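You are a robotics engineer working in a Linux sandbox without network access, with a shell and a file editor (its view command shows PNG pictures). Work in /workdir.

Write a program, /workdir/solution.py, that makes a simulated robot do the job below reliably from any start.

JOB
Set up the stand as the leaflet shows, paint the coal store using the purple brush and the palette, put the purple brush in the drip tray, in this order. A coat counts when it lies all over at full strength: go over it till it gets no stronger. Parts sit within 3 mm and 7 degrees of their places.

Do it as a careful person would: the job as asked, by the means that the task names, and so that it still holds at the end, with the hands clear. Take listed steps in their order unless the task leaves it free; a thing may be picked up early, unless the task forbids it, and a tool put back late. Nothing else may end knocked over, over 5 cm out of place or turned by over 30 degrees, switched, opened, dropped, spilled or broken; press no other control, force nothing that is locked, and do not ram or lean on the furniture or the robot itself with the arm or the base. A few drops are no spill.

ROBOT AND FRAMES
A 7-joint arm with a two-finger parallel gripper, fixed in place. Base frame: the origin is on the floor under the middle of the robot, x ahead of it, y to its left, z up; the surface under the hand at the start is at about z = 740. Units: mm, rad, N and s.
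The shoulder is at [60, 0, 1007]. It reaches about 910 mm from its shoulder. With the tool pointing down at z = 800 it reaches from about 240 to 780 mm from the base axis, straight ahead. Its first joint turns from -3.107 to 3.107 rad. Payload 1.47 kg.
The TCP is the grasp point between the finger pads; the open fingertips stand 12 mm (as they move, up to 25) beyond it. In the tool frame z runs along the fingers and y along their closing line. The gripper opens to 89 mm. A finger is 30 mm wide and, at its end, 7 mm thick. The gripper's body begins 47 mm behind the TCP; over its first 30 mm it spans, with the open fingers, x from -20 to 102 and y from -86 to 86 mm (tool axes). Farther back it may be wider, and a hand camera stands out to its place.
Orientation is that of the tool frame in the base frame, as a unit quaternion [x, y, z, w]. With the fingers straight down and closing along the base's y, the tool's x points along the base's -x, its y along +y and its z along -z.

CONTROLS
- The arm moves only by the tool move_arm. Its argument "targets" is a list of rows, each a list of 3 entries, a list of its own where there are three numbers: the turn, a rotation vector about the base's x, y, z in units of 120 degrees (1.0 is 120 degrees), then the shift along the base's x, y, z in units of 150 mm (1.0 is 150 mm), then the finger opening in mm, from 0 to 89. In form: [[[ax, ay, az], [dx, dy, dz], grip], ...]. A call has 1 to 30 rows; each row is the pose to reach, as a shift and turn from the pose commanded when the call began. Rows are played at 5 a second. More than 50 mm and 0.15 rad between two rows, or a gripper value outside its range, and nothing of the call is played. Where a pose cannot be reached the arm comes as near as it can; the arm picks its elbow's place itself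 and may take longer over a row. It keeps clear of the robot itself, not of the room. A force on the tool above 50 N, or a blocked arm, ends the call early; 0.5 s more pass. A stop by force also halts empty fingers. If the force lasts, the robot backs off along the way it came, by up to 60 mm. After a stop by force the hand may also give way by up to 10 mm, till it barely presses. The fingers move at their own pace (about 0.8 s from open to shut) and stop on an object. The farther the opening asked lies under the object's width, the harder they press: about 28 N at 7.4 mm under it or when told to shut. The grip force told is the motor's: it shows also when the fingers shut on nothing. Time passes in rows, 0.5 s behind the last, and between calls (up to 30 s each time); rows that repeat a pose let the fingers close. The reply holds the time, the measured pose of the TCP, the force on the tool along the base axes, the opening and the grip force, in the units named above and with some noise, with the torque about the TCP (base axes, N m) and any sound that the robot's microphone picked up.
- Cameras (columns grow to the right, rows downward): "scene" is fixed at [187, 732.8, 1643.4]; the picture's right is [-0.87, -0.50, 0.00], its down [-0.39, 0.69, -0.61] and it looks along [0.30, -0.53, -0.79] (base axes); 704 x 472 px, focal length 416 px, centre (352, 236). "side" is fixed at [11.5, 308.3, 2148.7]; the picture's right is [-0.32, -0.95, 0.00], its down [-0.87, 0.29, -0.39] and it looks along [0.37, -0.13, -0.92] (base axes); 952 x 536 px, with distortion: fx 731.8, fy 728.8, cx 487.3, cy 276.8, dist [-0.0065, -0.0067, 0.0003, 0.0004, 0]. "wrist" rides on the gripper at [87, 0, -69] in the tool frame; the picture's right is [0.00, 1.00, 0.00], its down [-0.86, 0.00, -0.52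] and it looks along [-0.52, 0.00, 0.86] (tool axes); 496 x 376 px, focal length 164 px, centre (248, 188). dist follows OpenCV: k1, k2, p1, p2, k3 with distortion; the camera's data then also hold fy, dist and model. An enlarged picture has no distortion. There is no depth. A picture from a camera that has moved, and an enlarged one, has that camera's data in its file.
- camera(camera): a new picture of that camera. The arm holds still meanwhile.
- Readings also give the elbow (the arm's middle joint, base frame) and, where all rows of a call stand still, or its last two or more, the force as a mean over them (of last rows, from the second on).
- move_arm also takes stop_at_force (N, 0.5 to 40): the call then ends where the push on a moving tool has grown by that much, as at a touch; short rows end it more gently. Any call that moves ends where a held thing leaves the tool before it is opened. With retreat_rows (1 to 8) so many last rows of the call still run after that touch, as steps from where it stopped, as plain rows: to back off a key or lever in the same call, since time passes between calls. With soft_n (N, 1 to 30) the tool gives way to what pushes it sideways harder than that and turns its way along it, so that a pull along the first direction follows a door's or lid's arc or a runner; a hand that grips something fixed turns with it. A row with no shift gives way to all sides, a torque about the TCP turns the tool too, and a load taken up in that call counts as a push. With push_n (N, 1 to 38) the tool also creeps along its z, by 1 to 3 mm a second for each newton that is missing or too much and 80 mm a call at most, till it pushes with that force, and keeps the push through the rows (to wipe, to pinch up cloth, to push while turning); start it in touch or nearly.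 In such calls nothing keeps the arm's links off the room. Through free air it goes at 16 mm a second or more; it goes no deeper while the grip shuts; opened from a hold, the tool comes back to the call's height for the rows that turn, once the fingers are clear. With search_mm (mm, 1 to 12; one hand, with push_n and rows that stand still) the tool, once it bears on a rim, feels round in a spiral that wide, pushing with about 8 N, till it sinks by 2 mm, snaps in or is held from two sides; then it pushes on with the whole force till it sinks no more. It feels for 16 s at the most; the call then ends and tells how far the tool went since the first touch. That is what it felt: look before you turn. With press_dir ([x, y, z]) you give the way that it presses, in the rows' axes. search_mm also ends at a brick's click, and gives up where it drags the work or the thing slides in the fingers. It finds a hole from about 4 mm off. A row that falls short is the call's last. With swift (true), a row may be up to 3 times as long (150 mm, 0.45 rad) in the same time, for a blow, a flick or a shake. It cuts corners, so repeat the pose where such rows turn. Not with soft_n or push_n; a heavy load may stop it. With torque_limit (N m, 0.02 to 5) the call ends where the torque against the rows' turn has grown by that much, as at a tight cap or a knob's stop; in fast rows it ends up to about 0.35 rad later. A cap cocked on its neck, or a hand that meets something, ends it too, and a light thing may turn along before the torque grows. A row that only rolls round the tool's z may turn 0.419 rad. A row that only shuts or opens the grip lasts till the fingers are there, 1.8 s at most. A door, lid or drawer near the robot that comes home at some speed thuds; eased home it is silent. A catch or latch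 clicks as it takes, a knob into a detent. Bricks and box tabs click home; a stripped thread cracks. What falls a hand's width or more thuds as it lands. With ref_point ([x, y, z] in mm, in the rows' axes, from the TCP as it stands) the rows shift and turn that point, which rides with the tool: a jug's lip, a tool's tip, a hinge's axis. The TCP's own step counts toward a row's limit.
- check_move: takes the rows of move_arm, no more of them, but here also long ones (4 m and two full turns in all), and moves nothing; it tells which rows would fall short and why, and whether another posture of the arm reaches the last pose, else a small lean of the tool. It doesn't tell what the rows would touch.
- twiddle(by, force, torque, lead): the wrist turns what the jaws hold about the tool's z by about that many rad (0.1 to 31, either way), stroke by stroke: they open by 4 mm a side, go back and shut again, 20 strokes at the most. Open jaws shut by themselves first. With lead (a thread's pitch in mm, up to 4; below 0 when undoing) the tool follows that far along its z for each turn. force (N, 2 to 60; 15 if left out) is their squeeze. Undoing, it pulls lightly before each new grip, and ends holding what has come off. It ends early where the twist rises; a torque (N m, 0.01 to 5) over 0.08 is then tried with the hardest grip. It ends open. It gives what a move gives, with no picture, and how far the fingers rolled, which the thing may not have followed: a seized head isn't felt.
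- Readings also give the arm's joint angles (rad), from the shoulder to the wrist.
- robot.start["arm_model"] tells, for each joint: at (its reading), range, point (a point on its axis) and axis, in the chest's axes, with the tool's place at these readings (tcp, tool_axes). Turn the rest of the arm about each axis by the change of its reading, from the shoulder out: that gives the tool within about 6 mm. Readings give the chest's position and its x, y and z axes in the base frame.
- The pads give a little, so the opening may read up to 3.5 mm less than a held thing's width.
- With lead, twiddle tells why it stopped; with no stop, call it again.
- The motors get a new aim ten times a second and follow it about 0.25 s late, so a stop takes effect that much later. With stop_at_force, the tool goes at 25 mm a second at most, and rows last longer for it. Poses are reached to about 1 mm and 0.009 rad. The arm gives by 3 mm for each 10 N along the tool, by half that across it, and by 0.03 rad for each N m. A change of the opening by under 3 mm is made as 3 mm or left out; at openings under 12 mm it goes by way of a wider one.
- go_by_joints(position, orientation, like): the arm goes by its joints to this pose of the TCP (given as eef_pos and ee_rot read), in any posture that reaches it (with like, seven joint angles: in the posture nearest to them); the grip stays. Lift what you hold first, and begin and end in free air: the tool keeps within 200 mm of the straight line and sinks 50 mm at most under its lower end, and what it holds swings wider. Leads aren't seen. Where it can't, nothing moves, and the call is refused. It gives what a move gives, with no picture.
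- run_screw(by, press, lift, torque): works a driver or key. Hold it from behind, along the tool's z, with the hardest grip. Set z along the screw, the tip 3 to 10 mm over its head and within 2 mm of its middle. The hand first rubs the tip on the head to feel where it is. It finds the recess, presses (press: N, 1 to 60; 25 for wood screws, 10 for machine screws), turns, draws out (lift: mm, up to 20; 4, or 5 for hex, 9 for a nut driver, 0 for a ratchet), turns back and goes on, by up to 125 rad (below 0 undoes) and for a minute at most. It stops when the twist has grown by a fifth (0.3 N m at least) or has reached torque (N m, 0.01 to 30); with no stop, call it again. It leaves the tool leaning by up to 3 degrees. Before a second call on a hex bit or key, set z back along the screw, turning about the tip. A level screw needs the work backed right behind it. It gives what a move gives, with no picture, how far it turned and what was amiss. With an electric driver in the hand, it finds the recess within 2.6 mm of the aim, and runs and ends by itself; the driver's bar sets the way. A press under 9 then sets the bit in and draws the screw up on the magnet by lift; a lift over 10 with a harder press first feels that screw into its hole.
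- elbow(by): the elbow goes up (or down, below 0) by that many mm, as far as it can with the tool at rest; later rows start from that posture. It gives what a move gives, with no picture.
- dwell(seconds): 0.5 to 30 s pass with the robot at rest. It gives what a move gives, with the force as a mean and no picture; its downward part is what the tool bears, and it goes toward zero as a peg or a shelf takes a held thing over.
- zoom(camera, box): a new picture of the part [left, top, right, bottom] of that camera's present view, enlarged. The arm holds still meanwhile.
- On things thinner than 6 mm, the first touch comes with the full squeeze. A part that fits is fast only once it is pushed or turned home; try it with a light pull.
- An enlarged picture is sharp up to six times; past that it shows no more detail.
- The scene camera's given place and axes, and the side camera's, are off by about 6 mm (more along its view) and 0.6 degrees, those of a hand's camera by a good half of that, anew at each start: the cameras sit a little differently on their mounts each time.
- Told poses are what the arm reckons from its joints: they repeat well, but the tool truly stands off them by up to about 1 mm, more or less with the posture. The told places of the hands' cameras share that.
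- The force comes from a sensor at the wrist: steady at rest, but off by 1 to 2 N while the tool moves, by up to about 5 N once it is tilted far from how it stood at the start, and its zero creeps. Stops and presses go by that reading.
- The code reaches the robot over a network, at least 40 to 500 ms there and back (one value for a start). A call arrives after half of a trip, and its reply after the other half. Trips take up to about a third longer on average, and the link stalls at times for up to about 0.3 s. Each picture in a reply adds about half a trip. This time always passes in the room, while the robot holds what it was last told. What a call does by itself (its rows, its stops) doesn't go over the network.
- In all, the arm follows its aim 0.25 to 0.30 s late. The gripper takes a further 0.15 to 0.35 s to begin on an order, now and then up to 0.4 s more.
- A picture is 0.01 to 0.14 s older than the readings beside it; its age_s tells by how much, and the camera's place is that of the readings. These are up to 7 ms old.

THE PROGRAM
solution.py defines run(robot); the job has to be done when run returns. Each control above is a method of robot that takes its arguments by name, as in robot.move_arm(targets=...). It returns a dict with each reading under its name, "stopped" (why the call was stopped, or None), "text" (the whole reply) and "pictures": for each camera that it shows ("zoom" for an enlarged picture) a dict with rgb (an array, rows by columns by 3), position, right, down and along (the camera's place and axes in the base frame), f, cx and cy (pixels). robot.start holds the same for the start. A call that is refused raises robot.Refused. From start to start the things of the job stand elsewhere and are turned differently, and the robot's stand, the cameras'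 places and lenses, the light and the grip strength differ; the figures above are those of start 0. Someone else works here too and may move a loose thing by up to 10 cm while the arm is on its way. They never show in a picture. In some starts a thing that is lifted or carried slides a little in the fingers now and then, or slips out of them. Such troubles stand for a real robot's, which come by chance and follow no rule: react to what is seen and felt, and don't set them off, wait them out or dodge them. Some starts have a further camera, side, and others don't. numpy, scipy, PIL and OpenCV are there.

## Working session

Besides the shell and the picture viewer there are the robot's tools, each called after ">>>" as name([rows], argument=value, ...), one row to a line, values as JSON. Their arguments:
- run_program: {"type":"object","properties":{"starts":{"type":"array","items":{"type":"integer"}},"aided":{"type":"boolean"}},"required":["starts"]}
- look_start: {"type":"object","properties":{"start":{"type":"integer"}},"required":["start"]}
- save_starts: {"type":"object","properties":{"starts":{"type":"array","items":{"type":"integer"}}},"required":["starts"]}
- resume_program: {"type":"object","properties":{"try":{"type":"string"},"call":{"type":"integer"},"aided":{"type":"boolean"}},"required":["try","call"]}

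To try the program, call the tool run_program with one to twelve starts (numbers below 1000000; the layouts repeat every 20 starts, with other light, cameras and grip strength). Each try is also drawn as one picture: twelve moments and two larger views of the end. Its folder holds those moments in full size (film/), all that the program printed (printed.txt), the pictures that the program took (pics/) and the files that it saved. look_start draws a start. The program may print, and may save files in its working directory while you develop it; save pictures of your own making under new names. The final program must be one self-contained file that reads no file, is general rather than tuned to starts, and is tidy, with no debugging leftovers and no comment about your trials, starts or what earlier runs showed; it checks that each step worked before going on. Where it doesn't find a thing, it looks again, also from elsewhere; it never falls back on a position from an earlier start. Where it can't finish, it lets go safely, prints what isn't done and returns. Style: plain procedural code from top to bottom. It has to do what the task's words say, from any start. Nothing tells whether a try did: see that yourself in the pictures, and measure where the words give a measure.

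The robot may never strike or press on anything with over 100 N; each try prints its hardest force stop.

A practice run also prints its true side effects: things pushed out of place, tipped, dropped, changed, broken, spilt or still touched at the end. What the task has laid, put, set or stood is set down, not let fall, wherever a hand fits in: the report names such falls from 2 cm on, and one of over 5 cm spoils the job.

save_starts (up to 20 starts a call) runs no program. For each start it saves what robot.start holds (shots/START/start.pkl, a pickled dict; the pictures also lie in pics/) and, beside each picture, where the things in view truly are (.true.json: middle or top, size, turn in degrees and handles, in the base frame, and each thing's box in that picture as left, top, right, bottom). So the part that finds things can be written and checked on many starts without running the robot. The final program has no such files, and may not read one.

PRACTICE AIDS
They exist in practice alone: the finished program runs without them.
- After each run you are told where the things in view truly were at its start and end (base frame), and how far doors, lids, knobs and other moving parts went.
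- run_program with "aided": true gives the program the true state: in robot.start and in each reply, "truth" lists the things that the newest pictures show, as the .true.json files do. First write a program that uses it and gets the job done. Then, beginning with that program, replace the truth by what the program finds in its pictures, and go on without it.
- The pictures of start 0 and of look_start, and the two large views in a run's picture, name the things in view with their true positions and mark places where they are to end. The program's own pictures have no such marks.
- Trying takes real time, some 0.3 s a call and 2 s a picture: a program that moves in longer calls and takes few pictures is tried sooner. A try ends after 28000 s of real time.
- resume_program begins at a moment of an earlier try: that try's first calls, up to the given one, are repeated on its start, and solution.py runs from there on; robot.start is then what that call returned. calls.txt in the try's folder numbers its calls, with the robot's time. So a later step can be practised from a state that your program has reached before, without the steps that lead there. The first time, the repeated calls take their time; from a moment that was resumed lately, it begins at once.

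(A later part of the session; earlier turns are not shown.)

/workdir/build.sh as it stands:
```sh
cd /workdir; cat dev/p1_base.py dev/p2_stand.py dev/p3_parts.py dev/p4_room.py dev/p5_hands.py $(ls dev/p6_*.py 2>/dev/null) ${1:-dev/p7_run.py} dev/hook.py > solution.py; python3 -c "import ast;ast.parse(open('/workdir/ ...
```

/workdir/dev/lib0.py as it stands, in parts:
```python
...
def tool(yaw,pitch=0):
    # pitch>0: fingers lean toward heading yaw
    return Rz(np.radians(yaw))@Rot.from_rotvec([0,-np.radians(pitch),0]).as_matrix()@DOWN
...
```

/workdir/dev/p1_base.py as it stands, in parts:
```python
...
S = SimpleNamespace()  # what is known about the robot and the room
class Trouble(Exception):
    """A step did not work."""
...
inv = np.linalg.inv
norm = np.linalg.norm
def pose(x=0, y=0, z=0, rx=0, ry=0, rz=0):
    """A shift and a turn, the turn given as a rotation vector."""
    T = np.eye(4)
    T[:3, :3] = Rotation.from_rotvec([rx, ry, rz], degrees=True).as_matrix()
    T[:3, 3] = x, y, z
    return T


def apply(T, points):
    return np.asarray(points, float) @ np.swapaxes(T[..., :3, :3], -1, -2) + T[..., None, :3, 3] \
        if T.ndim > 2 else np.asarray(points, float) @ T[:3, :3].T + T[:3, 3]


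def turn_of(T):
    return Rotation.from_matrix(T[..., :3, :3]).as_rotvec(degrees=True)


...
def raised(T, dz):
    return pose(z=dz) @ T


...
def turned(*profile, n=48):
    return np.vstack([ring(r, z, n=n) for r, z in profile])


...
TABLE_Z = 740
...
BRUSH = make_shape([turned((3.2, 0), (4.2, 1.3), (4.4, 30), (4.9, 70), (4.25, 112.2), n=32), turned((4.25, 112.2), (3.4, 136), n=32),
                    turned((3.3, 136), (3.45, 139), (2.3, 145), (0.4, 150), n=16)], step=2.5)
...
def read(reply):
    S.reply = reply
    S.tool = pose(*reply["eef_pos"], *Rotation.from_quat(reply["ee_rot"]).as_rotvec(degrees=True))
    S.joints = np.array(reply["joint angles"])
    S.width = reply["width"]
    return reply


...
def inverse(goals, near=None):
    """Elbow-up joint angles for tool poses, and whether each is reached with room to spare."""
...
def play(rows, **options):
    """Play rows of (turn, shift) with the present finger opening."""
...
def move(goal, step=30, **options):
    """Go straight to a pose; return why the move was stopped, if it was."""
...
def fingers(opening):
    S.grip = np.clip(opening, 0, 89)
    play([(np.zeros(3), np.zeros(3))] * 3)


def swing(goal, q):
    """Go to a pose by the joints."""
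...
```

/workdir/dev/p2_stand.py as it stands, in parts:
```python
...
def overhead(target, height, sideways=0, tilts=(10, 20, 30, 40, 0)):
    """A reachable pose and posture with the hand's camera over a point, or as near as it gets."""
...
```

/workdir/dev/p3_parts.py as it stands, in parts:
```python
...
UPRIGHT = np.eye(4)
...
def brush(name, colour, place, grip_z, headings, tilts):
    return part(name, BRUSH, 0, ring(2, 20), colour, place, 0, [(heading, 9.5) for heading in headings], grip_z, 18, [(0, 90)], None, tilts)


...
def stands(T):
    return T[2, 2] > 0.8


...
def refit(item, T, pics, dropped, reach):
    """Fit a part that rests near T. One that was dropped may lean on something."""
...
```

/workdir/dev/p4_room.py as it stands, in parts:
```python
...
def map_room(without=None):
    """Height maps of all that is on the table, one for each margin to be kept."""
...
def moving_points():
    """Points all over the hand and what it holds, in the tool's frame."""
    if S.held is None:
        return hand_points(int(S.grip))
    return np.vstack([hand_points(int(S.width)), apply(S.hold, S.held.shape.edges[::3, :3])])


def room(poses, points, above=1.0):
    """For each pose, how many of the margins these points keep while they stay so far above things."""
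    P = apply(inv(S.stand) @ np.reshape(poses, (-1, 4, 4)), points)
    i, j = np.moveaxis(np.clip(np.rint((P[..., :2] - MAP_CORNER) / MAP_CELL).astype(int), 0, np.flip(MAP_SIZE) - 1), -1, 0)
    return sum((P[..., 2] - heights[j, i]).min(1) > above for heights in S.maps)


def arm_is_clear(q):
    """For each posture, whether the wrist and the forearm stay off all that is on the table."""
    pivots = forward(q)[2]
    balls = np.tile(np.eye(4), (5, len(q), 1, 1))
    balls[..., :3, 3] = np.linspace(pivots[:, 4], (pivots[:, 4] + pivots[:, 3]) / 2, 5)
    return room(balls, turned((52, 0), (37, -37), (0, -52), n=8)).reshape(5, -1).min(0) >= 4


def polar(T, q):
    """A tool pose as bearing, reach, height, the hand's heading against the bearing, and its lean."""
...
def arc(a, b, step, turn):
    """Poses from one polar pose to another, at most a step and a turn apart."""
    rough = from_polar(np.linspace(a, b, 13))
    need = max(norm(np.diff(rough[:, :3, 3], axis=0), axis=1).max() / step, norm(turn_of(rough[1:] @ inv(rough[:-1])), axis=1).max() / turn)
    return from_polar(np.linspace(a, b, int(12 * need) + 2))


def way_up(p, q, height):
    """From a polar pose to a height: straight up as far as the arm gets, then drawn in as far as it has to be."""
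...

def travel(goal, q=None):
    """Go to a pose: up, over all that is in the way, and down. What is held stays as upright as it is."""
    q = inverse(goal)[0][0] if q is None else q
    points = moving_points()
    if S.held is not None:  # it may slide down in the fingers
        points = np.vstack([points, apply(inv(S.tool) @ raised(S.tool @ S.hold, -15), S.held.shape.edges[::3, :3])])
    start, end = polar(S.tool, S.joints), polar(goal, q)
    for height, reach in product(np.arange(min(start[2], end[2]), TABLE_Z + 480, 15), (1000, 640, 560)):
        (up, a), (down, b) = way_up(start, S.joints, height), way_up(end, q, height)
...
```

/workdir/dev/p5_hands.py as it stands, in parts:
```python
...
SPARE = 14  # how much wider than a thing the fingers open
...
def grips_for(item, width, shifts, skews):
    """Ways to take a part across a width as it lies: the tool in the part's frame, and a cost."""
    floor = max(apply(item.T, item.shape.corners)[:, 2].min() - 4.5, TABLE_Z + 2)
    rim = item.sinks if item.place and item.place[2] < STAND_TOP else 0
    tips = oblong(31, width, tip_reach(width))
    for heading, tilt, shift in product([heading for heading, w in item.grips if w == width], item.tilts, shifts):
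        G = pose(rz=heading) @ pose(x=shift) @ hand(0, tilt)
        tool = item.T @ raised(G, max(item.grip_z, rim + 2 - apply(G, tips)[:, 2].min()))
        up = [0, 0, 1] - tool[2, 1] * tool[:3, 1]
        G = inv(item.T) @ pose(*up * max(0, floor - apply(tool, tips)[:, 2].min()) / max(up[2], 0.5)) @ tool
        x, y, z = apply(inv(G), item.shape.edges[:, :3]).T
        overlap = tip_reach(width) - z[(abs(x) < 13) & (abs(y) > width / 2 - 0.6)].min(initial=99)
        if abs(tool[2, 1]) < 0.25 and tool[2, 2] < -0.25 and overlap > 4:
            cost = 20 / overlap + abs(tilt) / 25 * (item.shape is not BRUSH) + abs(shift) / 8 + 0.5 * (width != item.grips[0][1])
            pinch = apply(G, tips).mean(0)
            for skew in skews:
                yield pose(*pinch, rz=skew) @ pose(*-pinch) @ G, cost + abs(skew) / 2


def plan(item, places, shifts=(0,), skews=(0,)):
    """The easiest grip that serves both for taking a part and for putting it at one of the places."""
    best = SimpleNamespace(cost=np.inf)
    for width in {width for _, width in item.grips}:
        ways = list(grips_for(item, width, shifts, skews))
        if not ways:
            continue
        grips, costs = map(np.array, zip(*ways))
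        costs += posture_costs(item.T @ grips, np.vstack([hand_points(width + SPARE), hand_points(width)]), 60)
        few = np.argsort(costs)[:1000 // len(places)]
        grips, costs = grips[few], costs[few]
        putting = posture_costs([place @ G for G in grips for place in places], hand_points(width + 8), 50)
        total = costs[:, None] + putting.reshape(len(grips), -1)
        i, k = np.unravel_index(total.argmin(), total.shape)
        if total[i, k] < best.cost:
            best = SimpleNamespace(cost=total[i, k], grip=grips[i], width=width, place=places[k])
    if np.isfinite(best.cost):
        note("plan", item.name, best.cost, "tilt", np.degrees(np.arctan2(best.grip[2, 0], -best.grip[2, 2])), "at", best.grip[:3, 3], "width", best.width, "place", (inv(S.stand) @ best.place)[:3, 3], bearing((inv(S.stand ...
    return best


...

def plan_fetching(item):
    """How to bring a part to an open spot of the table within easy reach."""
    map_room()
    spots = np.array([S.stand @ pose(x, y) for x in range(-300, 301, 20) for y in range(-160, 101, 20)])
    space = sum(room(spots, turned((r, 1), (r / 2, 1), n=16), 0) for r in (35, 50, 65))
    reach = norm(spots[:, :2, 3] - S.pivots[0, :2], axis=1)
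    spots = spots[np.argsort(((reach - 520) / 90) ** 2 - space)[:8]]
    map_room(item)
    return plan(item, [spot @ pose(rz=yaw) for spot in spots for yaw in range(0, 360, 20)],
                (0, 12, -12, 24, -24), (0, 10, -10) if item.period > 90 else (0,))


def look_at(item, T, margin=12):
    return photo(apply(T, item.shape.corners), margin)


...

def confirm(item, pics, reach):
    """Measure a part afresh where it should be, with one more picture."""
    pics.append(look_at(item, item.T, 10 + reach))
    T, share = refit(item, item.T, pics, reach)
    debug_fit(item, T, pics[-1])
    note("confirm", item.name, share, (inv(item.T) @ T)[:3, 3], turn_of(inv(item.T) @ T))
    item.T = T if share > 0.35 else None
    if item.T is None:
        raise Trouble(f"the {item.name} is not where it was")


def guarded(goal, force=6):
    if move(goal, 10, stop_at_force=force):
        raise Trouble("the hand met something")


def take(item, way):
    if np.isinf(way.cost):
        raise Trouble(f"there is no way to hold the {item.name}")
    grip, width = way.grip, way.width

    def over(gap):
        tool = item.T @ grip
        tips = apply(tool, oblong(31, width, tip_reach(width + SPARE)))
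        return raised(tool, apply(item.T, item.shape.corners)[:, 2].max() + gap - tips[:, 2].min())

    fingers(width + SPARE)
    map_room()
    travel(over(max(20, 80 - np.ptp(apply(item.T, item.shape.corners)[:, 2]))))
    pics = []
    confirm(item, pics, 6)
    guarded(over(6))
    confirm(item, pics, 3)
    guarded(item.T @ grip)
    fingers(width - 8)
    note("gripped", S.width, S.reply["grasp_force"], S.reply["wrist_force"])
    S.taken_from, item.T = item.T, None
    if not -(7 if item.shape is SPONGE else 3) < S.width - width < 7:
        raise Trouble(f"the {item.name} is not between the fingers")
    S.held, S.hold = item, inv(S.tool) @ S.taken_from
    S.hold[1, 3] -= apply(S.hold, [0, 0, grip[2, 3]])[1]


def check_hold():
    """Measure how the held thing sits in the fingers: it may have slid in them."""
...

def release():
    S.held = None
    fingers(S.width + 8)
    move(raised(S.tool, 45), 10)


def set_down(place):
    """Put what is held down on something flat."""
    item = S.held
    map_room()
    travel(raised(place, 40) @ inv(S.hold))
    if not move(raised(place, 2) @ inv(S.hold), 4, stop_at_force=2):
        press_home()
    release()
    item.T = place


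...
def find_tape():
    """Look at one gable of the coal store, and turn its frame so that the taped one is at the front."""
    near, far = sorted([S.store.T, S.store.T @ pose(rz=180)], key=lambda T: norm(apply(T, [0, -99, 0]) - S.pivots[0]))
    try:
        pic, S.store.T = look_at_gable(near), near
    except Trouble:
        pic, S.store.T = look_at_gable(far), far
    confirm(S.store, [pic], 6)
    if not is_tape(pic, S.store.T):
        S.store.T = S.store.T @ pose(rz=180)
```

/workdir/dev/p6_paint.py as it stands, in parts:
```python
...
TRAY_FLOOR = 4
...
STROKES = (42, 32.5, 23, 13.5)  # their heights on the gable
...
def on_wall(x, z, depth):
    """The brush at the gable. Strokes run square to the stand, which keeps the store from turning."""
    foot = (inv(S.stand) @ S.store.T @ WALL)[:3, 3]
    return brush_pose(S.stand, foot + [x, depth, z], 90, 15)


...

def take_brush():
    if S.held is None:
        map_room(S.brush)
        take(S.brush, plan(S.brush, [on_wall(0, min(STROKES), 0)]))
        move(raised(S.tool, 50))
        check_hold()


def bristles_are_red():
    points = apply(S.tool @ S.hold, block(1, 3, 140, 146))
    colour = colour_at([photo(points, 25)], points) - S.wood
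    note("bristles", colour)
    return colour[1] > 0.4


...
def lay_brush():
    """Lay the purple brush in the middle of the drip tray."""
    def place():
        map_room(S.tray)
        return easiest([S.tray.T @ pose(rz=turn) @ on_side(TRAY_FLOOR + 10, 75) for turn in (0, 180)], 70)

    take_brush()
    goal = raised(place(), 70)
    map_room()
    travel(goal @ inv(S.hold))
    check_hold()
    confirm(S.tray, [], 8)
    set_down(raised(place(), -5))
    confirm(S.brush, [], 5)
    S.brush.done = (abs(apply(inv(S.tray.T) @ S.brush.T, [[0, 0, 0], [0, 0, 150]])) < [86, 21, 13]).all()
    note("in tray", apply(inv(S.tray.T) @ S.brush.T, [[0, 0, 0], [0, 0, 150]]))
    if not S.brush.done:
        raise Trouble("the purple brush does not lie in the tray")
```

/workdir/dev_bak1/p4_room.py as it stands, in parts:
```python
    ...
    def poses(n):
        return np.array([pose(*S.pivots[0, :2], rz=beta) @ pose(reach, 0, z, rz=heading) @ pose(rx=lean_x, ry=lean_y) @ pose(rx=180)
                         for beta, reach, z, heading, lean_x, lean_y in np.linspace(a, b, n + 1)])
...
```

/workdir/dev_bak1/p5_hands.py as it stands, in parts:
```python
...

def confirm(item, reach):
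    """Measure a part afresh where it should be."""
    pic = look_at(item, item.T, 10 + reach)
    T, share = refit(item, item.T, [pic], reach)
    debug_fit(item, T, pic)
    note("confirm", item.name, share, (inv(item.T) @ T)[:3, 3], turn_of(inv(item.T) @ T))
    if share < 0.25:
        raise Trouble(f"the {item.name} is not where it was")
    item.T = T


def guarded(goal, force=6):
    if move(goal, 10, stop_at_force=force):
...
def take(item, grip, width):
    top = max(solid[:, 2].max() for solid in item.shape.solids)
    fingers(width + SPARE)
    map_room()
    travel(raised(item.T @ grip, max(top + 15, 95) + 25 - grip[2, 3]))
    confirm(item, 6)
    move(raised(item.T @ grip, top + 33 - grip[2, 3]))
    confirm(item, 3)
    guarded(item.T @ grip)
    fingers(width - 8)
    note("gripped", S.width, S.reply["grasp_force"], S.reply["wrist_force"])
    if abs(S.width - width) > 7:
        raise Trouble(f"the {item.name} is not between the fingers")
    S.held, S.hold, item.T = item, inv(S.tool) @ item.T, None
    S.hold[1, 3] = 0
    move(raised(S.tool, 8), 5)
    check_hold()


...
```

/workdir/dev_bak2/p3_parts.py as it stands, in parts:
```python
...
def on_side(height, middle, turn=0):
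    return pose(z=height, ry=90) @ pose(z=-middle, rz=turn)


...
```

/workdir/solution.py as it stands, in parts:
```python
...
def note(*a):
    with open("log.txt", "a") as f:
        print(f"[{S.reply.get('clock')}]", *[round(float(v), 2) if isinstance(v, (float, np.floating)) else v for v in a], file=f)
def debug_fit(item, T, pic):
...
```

```bash
cd /workdir && cat > /tmp/edit.py <<'E'
def sub(path, old, new, count=1):
    s=open(path).read()
    assert old in s, (path, old[:60])
    open(path,'w').write(s.replace(old,new) if count==0 else s.replace(old,new,count))
def between(path, a, b, new):
    s=open(path).read()
    i=s.index(a); j=s.index(b,i) if b else len(s)
    open(path,'w').write(s[:i]+new+s[j:])
E
cp /tmp/edit.py dev/edit.py; cd dev && python3 - <<'E'
from edit import *
between('p4_room.py','def travel(',None,'''def find_way(goal, q, points):
    """The lowest free way from here to a pose, as polar poses. The hand is drawn in or levelled only if it has to be."""
    start, end = polar(S.tool, S.joints), polar(goal, q)
    for lean, height in product((1, 0), np.arange(min(start[2], end[2]), TABLE_Z + 450, 15)):
        (up, a), (down, b) = way_up(start, S.joints, height), way_up(end, q, height)
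        for reach in (1000, 640, 540, 440):
            stops = start, up, *[np.r_[p[0], min(p[1], reach), p[2:4], lean * p[4:]] for p in (a, b)], down, end
            across = np.vstack([arc(p, r, 12, 6) for p, r in zip(stops[1:4], stops[2:5])])
            if room(across, points, 15).min() >= 4:
                postures, ok = inverse(across[::3], np.linspace(S.joints, q, len(across))[::3])
                if ok[1:].all() and arm_is_clear(postures).all():
                    return stops
    raise Trouble("there is no free way for the hand")


def travel(goal):
    """Go to a pose: up, over all that is in the way, and down."""
    points = moving_points()
    if S.held is not None:  # it may slide down in the fingers
        points = np.vstack([points, apply(inv(S.tool) @ raised(S.tool @ S.hold, -15), S.held.shape.edges[::3, :3])])
    q = inverse(goal)[0][0]
    stops, path = find_way(goal, q, points), []
    for p, r in zip(stops, stops[1:]):
        if abs(p - r).max() > 0.01:
            leg = list(arc(p, r, 40 if S.held is None else 30, 7.5))
            path += leg[1:] + leg[-1:]
    for k in range(0, len(path), 20):
        stopped = play([(turn_of(T @ inv(S.tool)), (T - S.tool)[:3, 3]) for T in path[k:k + 20]])
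        if stopped:
            raise Trouble(stopped)
    note("travel", len(path), "rows, height", stops[2][2] - TABLE_Z, "joints", S.joints, "planned", q)
    if norm((goal - S.tool)[:3, 3]) > 5:
        raise Trouble("the hand did not get there")


def rise():
    move(raised(S.tool, max(0, TABLE_Z + 280 - S.tool[2, 3])))


def straighten_arm():
    """Bring the arm back to its elbow-up posture, high over the table."""
    rise()
    swing(*overhead(apply(S.stand, [0, -100, 0]), 420))
''')
p='p5_hands.py'
sub(p,"    floor = max(apply(item.T, item.shape.corners)[:, 2].min() - 4.5, TABLE_Z + 2)\n",
"""    lowest = apply(item.T, item.shape.corners)[:, 2].min()
    floor = max(lowest - 4.5, TABLE_Z + 1.2)
""")
sub(p,"overlap > 4:","overlap > 3:")
sub(p,"""        few = np.argsort(costs)[:1000 // len(places)]
        grips, costs = grips[few], costs[few]
""","""        few = np.argsort(costs)[:(1000 if stands(item.T) else 8000) // len(places)]
        grips, costs = grips[few], costs[few]
""")
sub(p,"""        total = costs[:, None] + putting.reshape(len(grips), -1)
""","""        total = costs[:, None] + putting.reshape(len(grips), -1) + (norm(turn_of(places @ inv(item.T)), axis=1) / 180) ** 2
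""")
between(p,'def plan_fetching','def look_at(','''def plan_fetching(item, rests=(UPRIGHT,)):
    """How to bring a part to an open spot of the table within easy reach, or a brush back to its rack."""
    if item.shape is BRUSH:
        map_room(item)
        return plan(item, [item.home])
    map_room()
    spots = np.array([S.stand @ pose(x, y) for x in range(-300, 301, 20) for y in range(-160, 101, 20)])
    space = sum(room(spots, turned((r, 1), (r / 2, 1), n=16), 0) for r in (35, 50, 65))
    reach = norm(spots[:, :2, 3] - S.pivots[0, :2], axis=1)
    spots = spots[np.argsort(((reach - 520) / 90) ** 2 - space)[:8 // len(rests)]]
    map_room(item)
    return plan(item, [spot @ pose(rz=yaw) @ rest for spot in spots for yaw in range(0, 360, 20) for rest in rests],
                (0, 12, -12, 24, -24), (0, 10, -10) if item.period > 90 and stands(item.T) else (0,))


''')
between(p,'def confirm(','def guarded','''def confirm(item, reach):
    """Measure a thing afresh where it should be."""
    pic = look_at(item, item.T, 10 + reach)
    T, share = refit(item, item.T, [pic], item.dropped, reach)
    debug_fit(item, T, pic)
    note("confirm", item.name, share, (inv(item.T) @ T)[:3, 3], turn_of(inv(item.T) @ T))
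    item.T = T if share > 0.46 else None
    if item.T is None:
        raise Trouble(f"the {item.name} is not where it was")


''')
sub(p,"""    pics = []
    confirm(item, pics, 6)
    guarded(over(6))
    confirm(item, pics, 3)
""","""    confirm(item, 6)
    guarded(over(6))
    confirm(item, 3)
""")
sub(p,"""    fingers(width + SPARE)
    map_room()
""","""    if abs(S.joints[2]) > 1.2 or S.joints[5] < 0.1:
        straighten_arm()
    fingers(width + SPARE)
    map_room()
""")
sub(p,"S.taken_from, item.T = item.T, None","S.taken_from, item.T, item.dropped = item.T, None, False")
sub(p,"""    travel(raised(place, 40) @ inv(S.hold))
""","""    travel(raised(place, 40) @ inv(S.hold))
    check_hold()
""")
sub(p,"confirm(S.store, [pic], 6)","confirm(S.store, 6)")
sub(p,"""    release()


def is_tape""","""    release()
    straighten_arm()


def is_tape""")
p='p6_paint.py'
between(p,'def take_brush','def bristles_are_red','''def take_brush():
    if S.held is None:
        take(S.brush, make_ready(S.brush, lambda: plan(S.brush, [on_wall(0, min(STROKES), 0)])))
        move(raised(S.tool, 50))
        check_hold()


''')
sub(p,"confirm(S.tray, [], 8)","confirm(S.tray, 8)")
sub(p,"confirm(S.brush, [], 5)","confirm(S.brush, 5)")
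sub(p,"on_side(TRAY_FLOOR + 10, 75)","pose(z=TRAY_FLOOR + 5) @ S.brush.rests[0]")
E
tail -n 40 /tmp/f_*.txt | cut -c1-130
```

```text
==> /tmp/f_0.txt <==
0 brown pot ok 0.65 102 wrong 43 rank [0, 2] [-251.  -92.   17.] err 0.9 tilt 90 90 33
0 red pot ok 0.8 129 wrong 0 rank [0, 1, 2] [108. 151.  17.] err 0.5 tilt 90 90 29

==> /tmp/f_13.txt <==
13 brown pot BAD 0.44 46 wrong 46 rank [] [451. -57.  16.] err 434.2 tilt 83 90 33
13 red pot ok 0.81 140 wrong 39 rank [0, 1, 2] [-259.   74.   16.] err 1.4 tilt 90 90 30
```

```bash
cd /workdir; ls; ls dev; wc -l dev/p*.py dev/hook.py; cat build.sh; cat dev/p1_base.py
```

```text
build.sh
dev
dev_bak1
dev_bak2
lg.sh
mont.py
pics
resume.txt
runs
shots
solution.py
start0
sv
tmp_m.png
tmp_map.png
edit.py
hook.py
kin.py
lib0.py
off.py
p1_base.py
p2_stand.py
p3_parts.py
p4_room.py
p5_hands.py
p6_paint.py
p7_run.py
r_noise.py
t_b.py
t_br.py
t_cal.py
t_col.py
t_det.py
t_det2.py
t_det3.py
t_det4.py
t_fall0.py
t_fall1.py
t_fall2.py
t_fall3.py
t_hold.py
t_leaf.py
t_map.py
t_map2.py
t_mos.py
t_plan.py
t_rack.py
t_shape.py
t_shape_b.py
t_state.py
t_sweep.py
t_tape.py
t_tr.py
t_wall.py
t_why.py
t_x.py
truthlib.py
util.py
x0.py
x1.py
x_drop.py
x_drop_tail.py
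x_surv.py
  413 dev/p1_base.py
  104 dev/p2_stand.py
  265 dev/p3_parts.py
  138 dev/p4_room.py
  294 dev/p5_hands.py
  131 dev/p6_paint.py
  105 dev/p7_run.py
   68 dev/hook.py
 1518 total
cd /workdir; cat dev/p1_base.py dev/p2_stand.py dev/p3_parts.py dev/p4_room.py dev/p5_hands.py $(ls dev/p6_*.py 2>/dev/null) ${1:-dev/p7_run.py} dev/hook.py > solution.py; python3 -c "import ast;ast.parse(open('/workdir/solution.py').read())"
"""Set up the painting stand, paint the coal store's taped gable, lay the brush in the drip tray.

Poses are 4x4 matrices; lengths are in mm and angles in degrees (joint angles in rad).
The stand's frame has its origin on the table under the stand's middle, with x to the
right and y to the back as the leaflet draws it.
"""
from functools import lru_cache
from itertools import product
from types import SimpleNamespace

import cv2
import numpy as np
from scipy.optimize import least_squares
from scipy.spatial import ConvexHull
from scipy.spatial.transform import Rotation

S = SimpleNamespace()  # what is known about the robot and the room


class Trouble(Exception):
    """A step did not work."""


# ---------------------------------------------------------------- geometry

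inv = np.linalg.inv
norm = np.linalg.norm


def pose(x=0, y=0, z=0, rx=0, ry=0, rz=0):
    """A shift and a turn, the turn given as a rotation vector."""
    T = np.eye(4)
    T[:3, :3] = Rotation.from_rotvec([rx, ry, rz], degrees=True).as_matrix()
    T[:3, 3] = x, y, z
    return T


def apply(T, points):
    return np.asarray(points, float) @ np.swapaxes(T[..., :3, :3], -1, -2) + T[..., None, :3, 3] \
        if T.ndim > 2 else np.asarray(points, float) @ T[:3, :3].T + T[:3, 3]


def turn_of(T):
    return Rotation.from_matrix(T[..., :3, :3]).as_rotvec(degrees=True)


def bearing(v):
    return np.degrees(np.arctan2(v[1], v[0]))


def raised(T, dz):
    return pose(z=dz) @ T


def hand(heading, tilt=0):
    """Fingers down, the camera's side towards heading, then leaning that way by tilt."""
    return pose(rz=heading) @ pose(ry=-tilt) @ pose(rx=180)


def ring(r, z, x=0, y=0, n=48):
    a = np.arange(n) * 2 * np.pi / n
    return np.c_[x + r * np.cos(a), y + r * np.sin(a), np.full(n, z)]


def oblong(w, d, z, x=0, y=0):
    return np.array([[x + i * w / 2, y + j * d / 2, z] for i, j in ((-1, -1), (1, -1), (1, 1), (-1, 1))])


def block(w, d, z0, z1, x=0, y=0):
    return np.vstack([oblong(w, d, z0, x, y), oblong(w, d, z1, x, y)])


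def bevelled(w, d, z0, z1, below, above):
    return np.vstack([oblong(w - 2 * below, d - 2 * below, z0), block(w, d, z0 + below, z1 - above),
                      oblong(w - 2 * above, d - 2 * above, z1)])


def turned(*profile, n=48):
    return np.vstack([ring(r, z, n=n) for r, z in profile])


def make_shape(solids, marks=(), step=2.5):
    """Convex solids, with closed lines marked on their tops, as points along their edges.

    An edge row holds: point, direction, the two faces' normals, 0 smooth / 1 sharp / 2 mark.
    """
    planes, edges = [], []
    for corners in solids:
        hull = ConvexHull(corners)
        planes.append(np.unique(hull.equations.round(4), axis=0))
        for i, others in enumerate(hull.neighbors):
            for k, j in enumerate(others):
                n1, n2 = hull.equations[[i, j], :3]
                if i < j and n1 @ n2 < 0.9999:
                    edges.append((*corners[np.delete(hull.simplices[i], k)], n1, n2, n1 @ n2 < 0.78))
    for line in marks:
        edges += [(a, b, (0, 0, 1), (0, 0, 1), 2) for a, b in zip(line, np.roll(line, -1, 0))]
    rows = []
    for a, b, n1, n2, kind in edges:
        n = max(1, round(norm(b - a) / step))
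        rows += [np.r_[a + (b - a) * (i + 0.5) / n, (b - a) / norm(b - a), n1, n2, kind] for i in range(n)]
    return SimpleNamespace(solids=solids, corners=np.vstack(solids), planes=planes, edges=np.array(rows))


# ---------------------------------------------------------------- the things' shapes

TABLE_Z = 740
STAND_TOP = 22
STAND = make_shape(
    [block(304, 156, 0, STAND_TOP)],
    [ring(r, STAND_TOP, x, y, n) for r, x, y, n in (
        (17.4, -90, 50, 32), (17.4, -30, 50, 32), (17.4, 30, 50, 32), (17.4, 90, 50, 32),
        (13.4, -126, -10, 28), (13.4, -126, -56, 28), (22.4, -62, -32, 40), (17.3, 0, -44, 32),
        (4.7, 130, 8, 16), (4.7, 130, -48, 16))]
    + [oblong(21.2, 33.2, STAND_TOP, -134, 50), oblong(43.1, 53.1, STAND_TOP, 62, -32)], step=4)
POT = make_shape([turned((15.7, 0), (17, 1.3), (17, 45.5), (13, 54)), turned((13, 54), (13, 69), (12, 70))])
CUP = make_shape([turned((12.5, 0), (14.85, 26))])
BEAKER = make_shape([turned((20.7, 0), (22, 1.3), (22, 48))], [ring(19, 48)])
SPONGE = make_shape([bevelled(20, 32, 0, 30, 1.5, 1.5)])
HANDLE = make_shape([turned((15.5, 0), (17, 1.5), (17, 45), (16, 48)), bevelled(12, 12, 48, 57, 0, 1.5)], step=1.5)
PALETTE = make_shape([bevelled(42, 52, 0, 16, 1.3, 0)], [ring(12.9, 18)])
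CRADLE = make_shape([block(53.6, 68, 0, 14)], [oblong(47.2, 61.4, 14), oblong(13, 13, 10)])
STORE = make_shape([block(46.2, 60, 0, 7), block(43.4, 59, 7, 49.3), np.vstack([oblong(49.5, 60, 49.3), oblong(0.2, 60, 67.3)])])
TAPE = np.linspace([-10, -30, 5], [10, -30, 5], 9)  # points on the store's tape
GABLE = np.vstack([TAPE, [[-22, -30, 47], [22, -30, 47], [0, -31, 66]]])
TRAY = make_shape([block(180, 50, 10, 12)], step=4)
LEAFLET = make_shape([apply(pose(z=16, rx=59), block(416, 292, -3, 0, y=146))], step=8)
BRUSH = make_shape([turned((3.2, 0), (4.2, 1.3), (4.4, 30), (4.9, 70), (4.25, 112.2), n=32), turned((4.25, 112.2), (3.4, 136), n=32),
                    turned((3.3, 136), (3.45, 139), (2.3, 145), (0.4, 150), n=16)], step=2.5)


# ---------------------------------------------------------------- the arm

def read(reply):
    S.reply = reply
    S.tool = pose(*reply["eef_pos"], *Rotation.from_quat(reply["ee_rot"]).as_rotvec(degrees=True))
    S.joints = np.array(reply["joint angles"])
    S.width = reply["width"]
    return reply


def learn_arm(start):
    model = start["arm_model"]
    axes, origin = np.array(start["chest axes"]).T, np.array(start["chest position"])
    S.axes = np.array(model["axis"]) @ axes.T
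    S.axes /= norm(S.axes, axis=1, keepdims=True)
    S.pivots = np.array(model["point"]) @ axes.T + origin
    S.rest_joints, S.limits = np.array(model["at"]), np.array(model["range"])
    turn = Rotation.from_matrix(axes @ np.array(model["tool_axes"]).T).as_rotvec(degrees=True)
    S.rest_tool = pose(*axes @ model["tcp"] + origin, *turn)


def forward(q):
    """Tool poses, joint axes and joint places for rows of joint angles."""
    T = np.tile(np.eye(4), (len(q), 1, 1))
    axes, pivots = [], []
    for j in range(7):
        axes.append(T[:, :3, :3] @ S.axes[j])
        pivots.append(T[:, :3, :3] @ S.pivots[j] + T[:, :3, 3])
        T[:, :3, :3] = T[:, :3, :3] @ Rotation.from_rotvec(np.outer(q[:, j] - S.rest_joints[j], S.axes[j])).as_matrix()
        T[:, :3, 3] = pivots[-1] - T[:, :3, :3] @ S.pivots[j]
    return T @ S.rest_tool, np.stack(axes, 1), np.stack(pivots, 1)


def inverse(goals, near=None):
    """Elbow-up joint angles for tool poses, and whether each is reached with room to spare."""
    goals = np.reshape(goals, (-1, 4, 4))
    if near is None:
        q = np.tile([0, 0.2, 0, 2.1, 0, 0.85, 0], (len(goals), 1))
        q[:, 0] = bearing_from_shoulder(goals[:, :3, 3].T) * np.pi / 180
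        D = inv(forward(q)[0]) @ goals
        q[:, 6] = np.arctan2(D[:, 1, 0] - D[:, 0, 1], D[:, 0, 0] + D[:, 1, 1])
    else:
        q = np.broadcast_to(near, (len(goals), 7))
    low, high = np.maximum(S.limits[:, 0] + 0.2, [-3, -3, -3, 0.5, -2.4, 0.12, -3]), S.limits[:, 1] - [.1, .1, .1, .08, .65, .1, .2]
    for i in range(24):
        T, axes, pivots = forward(q)
        error = np.c_[(goals - T)[:, :3, 3] / 300, np.radians(turn_of(goals @ inv(T)))]
        J = np.concatenate([np.cross(axes, T[:, None, :3, 3] - pivots) / 300, axes], 2)
        wish = -q * [0, 0, 0.4, 0, 0.03, 0, 0] * (i < 18)
        rest = error - np.einsum("nj,njk->nk", wish, J)
        step = wish + (J @ np.linalg.solve(J.swapaxes(1, 2) @ J + 1e-3 * np.eye(6), rest[..., None]))[..., 0]
        q = np.clip(q + step / np.maximum(1, abs(step).max(1, keepdims=True) / 0.4), low, high)
    return q, norm(error, axis=1) < 0.003


def bearing_from_shoulder(p):
    return bearing([p[0] - S.pivots[0, 0], p[1] - S.pivots[0, 1]])


def play(rows, **options):
    """Play rows of (turn, shift) with the present finger opening."""
    targets = [[(np.asarray(turn) / 120).tolist(), (np.asarray(shift) / 150).tolist(), float(S.grip)]
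               for turn, shift in rows]
    stopped = read(S.robot.move_arm(targets=targets, **options))["stopped"]
    if S.held is not None and "left the tool" in (stopped or ""):
        name, S.held = S.held.name, None
        raise Trouble(f"the {name} slipped out of the fingers")
    return stopped


def move(goal, step=30, **options):
    """Go straight to a pose; return why the move was stopped, if it was."""
    shift, turn = (goal - S.tool)[:3, 3], turn_of(goal @ inv(S.tool))
    if norm(turn) < 0.5:
        turn = 0 * turn
    n = int(np.clip(np.ceil(max(norm(shift) / step, norm(turn) / 6)), 1, 29))
    return play([(turn * min(i, n) / n, shift * min(i, n) / n) for i in range(1, n + 2)], **options)


def fingers(opening):
    S.grip = np.clip(opening, 0, 89)
    play([(np.zeros(3), np.zeros(3))] * 3)


def swing(goal, q):
    """Go to a pose by the joints."""
    try:
        stopped = read(S.robot.go_by_joints(position=goal[:3, 3].tolist(), like=q.tolist(),
                                            orientation=Rotation.from_matrix(goal[:3, :3]).as_quat().tolist()))["stopped"]
    except S.robot.Refused as refusal:
        raise Trouble(f"the arm cannot go there ({refusal})")
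    read(S.robot.dwell(seconds=0.5))
    if stopped:
        raise Trouble(stopped)


def tip_reach(opening):
    """How far the fingertips stand beyond the TCP: the fingers swing on 55 mm links."""
    return np.sqrt(55 ** 2 - (opening / 2 - 9) ** 2) - 30


def gripper_solids(opening):
    """The fingers and the gripper's body in the tool's frame."""
    profile = (0, 0), (7, 0), (12.5, -18), (18, -42), (32, -64), (0, -64)
    return [np.array([[x, side * (opening / 2 + y), tip_reach(opening) + z] for y, z in profile for x in (-15.5, 15.5)])
            for side in (-1, 1)] + [block(42, max(100, opening + 84), -150, -46)]


# ---------------------------------------------------------------- pictures

NOMINAL_CAMERA = pose(86.6, 0, -69.3) @ pose(ry=-31.08) @ pose(rz=90)


def picture(raw, mount=None):
    """A picture with its camera's pose; mount is given for the camera on the hand."""
    frame = np.eye(4)
    frame[:3] = np.c_[raw["right"], raw["down"], raw["along"], raw["position"]]
    pic = SimpleNamespace(rgb=raw["rgb"], f=raw["f"], centre=np.array([raw["cx"], raw["cy"]]) - 0.5,
                          frame=frame, blockers=[])
    if mount is not None:
        pic.tool = frame @ inv(NOMINAL_CAMERA)
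        pic.tool[:3, 3] = S.tool[:3, 3]
        pic.frame = pic.tool @ mount
        pic.blockers = [ConvexHull(apply(pic.tool, solid)).equations for solid in gripper_solids(S.width)]
    return pic


def zoom(u, v, times):
    w, h = 248 / times, 188 / times
    u, v = float(np.clip(u, w, 496 - w)), float(np.clip(v, h, 376 - h))
    return picture(S.robot.zoom(camera="wrist", box=[u - w, v - h, u + w, v + h])["pictures"]["zoom"], S.mount)


def photo(points, margin=10):
    """The largest picture from the hand that shows these points with a margin around them."""
    local = apply(inv(S.tool @ S.mount), np.reshape(points, (-1, 3)))
    local = np.vstack([local + [margin, margin, 0], local - [margin, margin, 0]])
    uv = np.clip(164 * local[:, :2] / np.maximum(local[:, 2:], 10) + [248, 188], 0, [496, 376])
    times = np.clip(min([496, 376] / (np.ptp(uv, axis=0) + 1)), 1, 6)
    return zoom(*(uv.min(0) + uv.max(0)) / 2, times)


def project(pic, points):
    local = (points - pic.frame[:3, 3]) @ pic.frame[:3, :3]
    return pic.f * local[..., :2] / np.maximum(local[..., 2:], 1e-3) + pic.centre


def sample(image, uv):
    uv = np.clip(uv, -9, 9999).astype(np.float32)
    return cv2.remap(image, uv[..., 0], uv[..., 1], cv2.INTER_LINEAR)


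def in_view(pic, uv, border=3):
    return ((uv > border) & (uv < np.array(pic.rgb.shape[1::-1]) - 1 - border)).all(-1)


def hidden(points, eye, solids, grow):
    """Which points have one of the convex solids, grown by so much, between them and the eye."""
    result = np.zeros(len(points), bool)
    for planes in solids:
        a = points @ planes[:, :3].T + planes[:, 3] - grow
        b = eye @ planes[:, :3].T + planes[:, 3] - grow
        t = a / (a - b + 1e-9)
        enter, leave = np.where(a > 0, np.where(b > 0, 9, t), 0), np.where((a <= 0) & (b > 0), t, 1)
        result |= enter.max(1) < leave.min(1)
    return result


def placed_planes(shape, T):
    return [planes @ inv(T) for planes in shape.planes]


def seen_edges(shape, T, pic, blockers=()):
    """The edge points that a picture should show, their pixels and the edges' normals there."""
    eye = apply(inv(T), pic.frame[:3, 3])
    E = shape.edges
    faces = [((eye - E[:, :3]) * E[:, k:k + 3]).sum(1) > 0 for k in (6, 9)]
    E = E[np.where(E[:, 12] > 0, faces[0] | faces[1], faces[0] != faces[1])]
    E = E[(E[:, 12] == 2) | ~hidden(E[:, :3], eye, shape.planes, -0.15)]
    points = apply(T, E[:, :3])
    uv = project(pic, points)
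    along = project(pic, apply(T, E[:, :3] + E[:, 3:6])) - uv
    keep = in_view(pic, uv) & ~hidden(points, pic.frame[:3, 3], [*pic.blockers, *blockers], 1.0)
    along = along[keep] / (norm(along[keep], axis=1, keepdims=True) + 1e-9)
    return points[keep], uv[keep], along[:, ::-1] * [-1, 1]


def edge_field(rgb, blur):
    """Edge direction (as the doubled angle), of length near 1 on a clear edge and 0 elsewhere."""
    image = cv2.GaussianBlur(rgb.astype(np.float32), (0, 0), 0.8)
    gx, gy = cv2.Scharr(image, -1, 1, 0) / 32, cv2.Scharr(image, -1, 0, 1) / 32
    xx, yy, xy = (gx * gx).sum(2), (gy * gy).sum(2), (gx * gy).sum(2)
    field = np.dstack([xx - yy, 2 * xy]) / (xx + yy + 12)[..., None]
    return cv2.GaussianBlur(field, (0, 0), blur) if blur else field


def doubled(normals):
    return np.c_[normals[:, 0] ** 2 - normals[:, 1] ** 2, 2 * normals[:, 0] * normals[:, 1]]


def edge_offsets(pic, uv, normals, reach):
    """How far along each normal the strongest edge lies, in pixels, and a weight for it."""
    steps = np.arange(-reach - 1, reach + 1.1, 0.5)
    line = uv[:, None] + steps[:, None] * normals[:, None]
    light = cv2.GaussianBlur((pic.rgb.astype(np.float32) / 255) ** 2.2, (0, 0), 0.7)
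    profile = sum(sample(light, line + k * normals[:, None, ::-1] * [1, -1]) for k in (-1.5, 0, 1.5)) / 3
    slope = norm(profile[:, 2:] - profile[:, :-2], axis=2) * 116 / (profile.mean((1, 2))[:, None] + 0.003) ** 0.55
    k, i = slope[:, 1:-1].argmax(1) + 1, np.arange(len(uv))
    a, b, c = slope[i, k - 1], slope[i, k], slope[i, k + 1]
    offsets = steps[k + 1] + np.clip(0.25 * (a - c) / np.minimum(a - 2 * b + c, -1e-6), -0.25, 0.25)
    return offsets, np.clip((b - 1.5) / 4, 0, 1) * (b >= a) * (b >= c) * in_view(pic, uv, reach + 2)


def fit(shape, T, pics, spread, about=None, blockers=(), search=True):
    """Lay a shape's edges on the pictures' edges.

    The pose may change by about spread (three shifts, three turns) in the frame about.
    Returns the pose and the share of the edges that are really there.
    """
    about = T if about is None else about
    basis = np.diag(spread)[np.flatnonzero(spread)].astype(float)
    local = inv(about) @ T

    def posed(x):
        return about @ pose(*x @ basis) @ local

    def views(x):
        for pic in pics:
            points, uv, normals = seen_edges(shape, posed(x), pic, blockers)
            if len(points) > 5:
                nudges = [posed(x + 0.01 * e) @ inv(posed(x)) for e in np.eye(len(x))]
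                yield pic, uv, normals, np.stack([(project(pic, apply(N, points)) - uv) / 0.01 for N in nudges])

    x = np.zeros(len(basis))
    if search:
        rng = np.random.default_rng(0)
        tries = rng.uniform(-1, 1, (3000, len(x)))
        data = [(edge_field(pic.rgb, 1.5), uv[::k], doubled(normals[::k]), J[:, ::k])
                for pic, uv, normals, J in views(x) for k in [len(uv) // 130 + 1]]
        for jitter in (0.1, 0.04, 0.015, 0):
            score = sum(np.einsum("tnk,nk->t", sample(field, uv + np.tensordot(tries, J, 1)), directions)
                        for field, uv, directions, J in data) / max(1, sum(len(d[1]) for d in data))
            best = tries[np.argsort(0.015 * (tries ** 2).sum(1) - score)[:25]]
            tries = np.vstack([best, np.repeat(best, 30, 0) + rng.normal(0, jitter, (750, len(x)))])
        x = best[0]
    for reach in (4, 3, 2, 2):
        data = [(*edge_offsets(pic, uv, normals, reach), np.einsum("dnk,nk->nd", J, normals))
                for pic, uv, normals, J in views(x)]
        if not data:
            return T, 0.0
        offsets, weights, J = map(np.concatenate, zip(*data))
        dx = np.zeros(len(x))
        for _ in range(5):
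            w = weights / (1 + ((offsets - J @ dx) / (0.3 * reach)) ** 2)
            dx = np.linalg.solve(J.T * w @ J + 6 * np.eye(len(x)), J.T * w @ offsets - 6 * x)
        x = x + dx
    return posed(x), float(np.mean(weights * (abs(offsets - J @ dx) < 1.2)))


def plan_view(pic, frame, xs, ys, z):
    """A picture as seen from straight above at height z of a frame, and where it is valid."""
    if not hasattr(pic, "clear"):
        pic.clear = np.zeros(pic.rgb.shape[:2], np.uint8)
        pic.clear[3:-3, 3:-3] = 1
        if pic.blockers:
            v, u = np.mgrid[:pic.rgb.shape[0]:4, :pic.rgb.shape[1]:4]
            rays = np.c_[(np.c_[u.ravel(), v.ravel()] - pic.centre) / pic.f, np.ones(u.size)]
            free = ~hidden(apply(pic.frame, 400 * rays), pic.frame[:3, 3], pic.blockers, 3)
            pic.clear &= cv2.resize(free.reshape(u.shape).astype(np.uint8), pic.clear.shape[::-1])
    grid = (inv(pic.frame) @ frame @ pose(xs[0], ys[0], z))[:3, [0, 1, 3]] * [xs[1] - xs[0], ys[1] - ys[0], 1]
    lens = np.array([[pic.f, 0, pic.centre[0]], [0, pic.f, pic.centre[1]], [0, 0, 1]])
    image, clear = (cv2.warpPerspective(a, lens @ grid, (len(xs), len(ys)), flags=cv2.INTER_LINEAR | cv2.WARP_INVERSE_MAP)
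                    for a in (pic.rgb, pic.clear))
    ahead = np.add.outer(grid[2, 1] * np.arange(len(ys)), grid[2, 0] * np.arange(len(xs))) > -grid[2, 2]
    return image, (cv2.erode(clear, np.ones((5, 5))) > 0) & ahead


def log_colour(rgb):
    """Brightness, redness and blueness, as logarithms."""
    r, g, b = np.moveaxis(np.log(np.asarray(rgb, np.float32) + 4), -1, 0)
    return np.stack([(r + g + b) / 3, r - g, b - g], -1)
```

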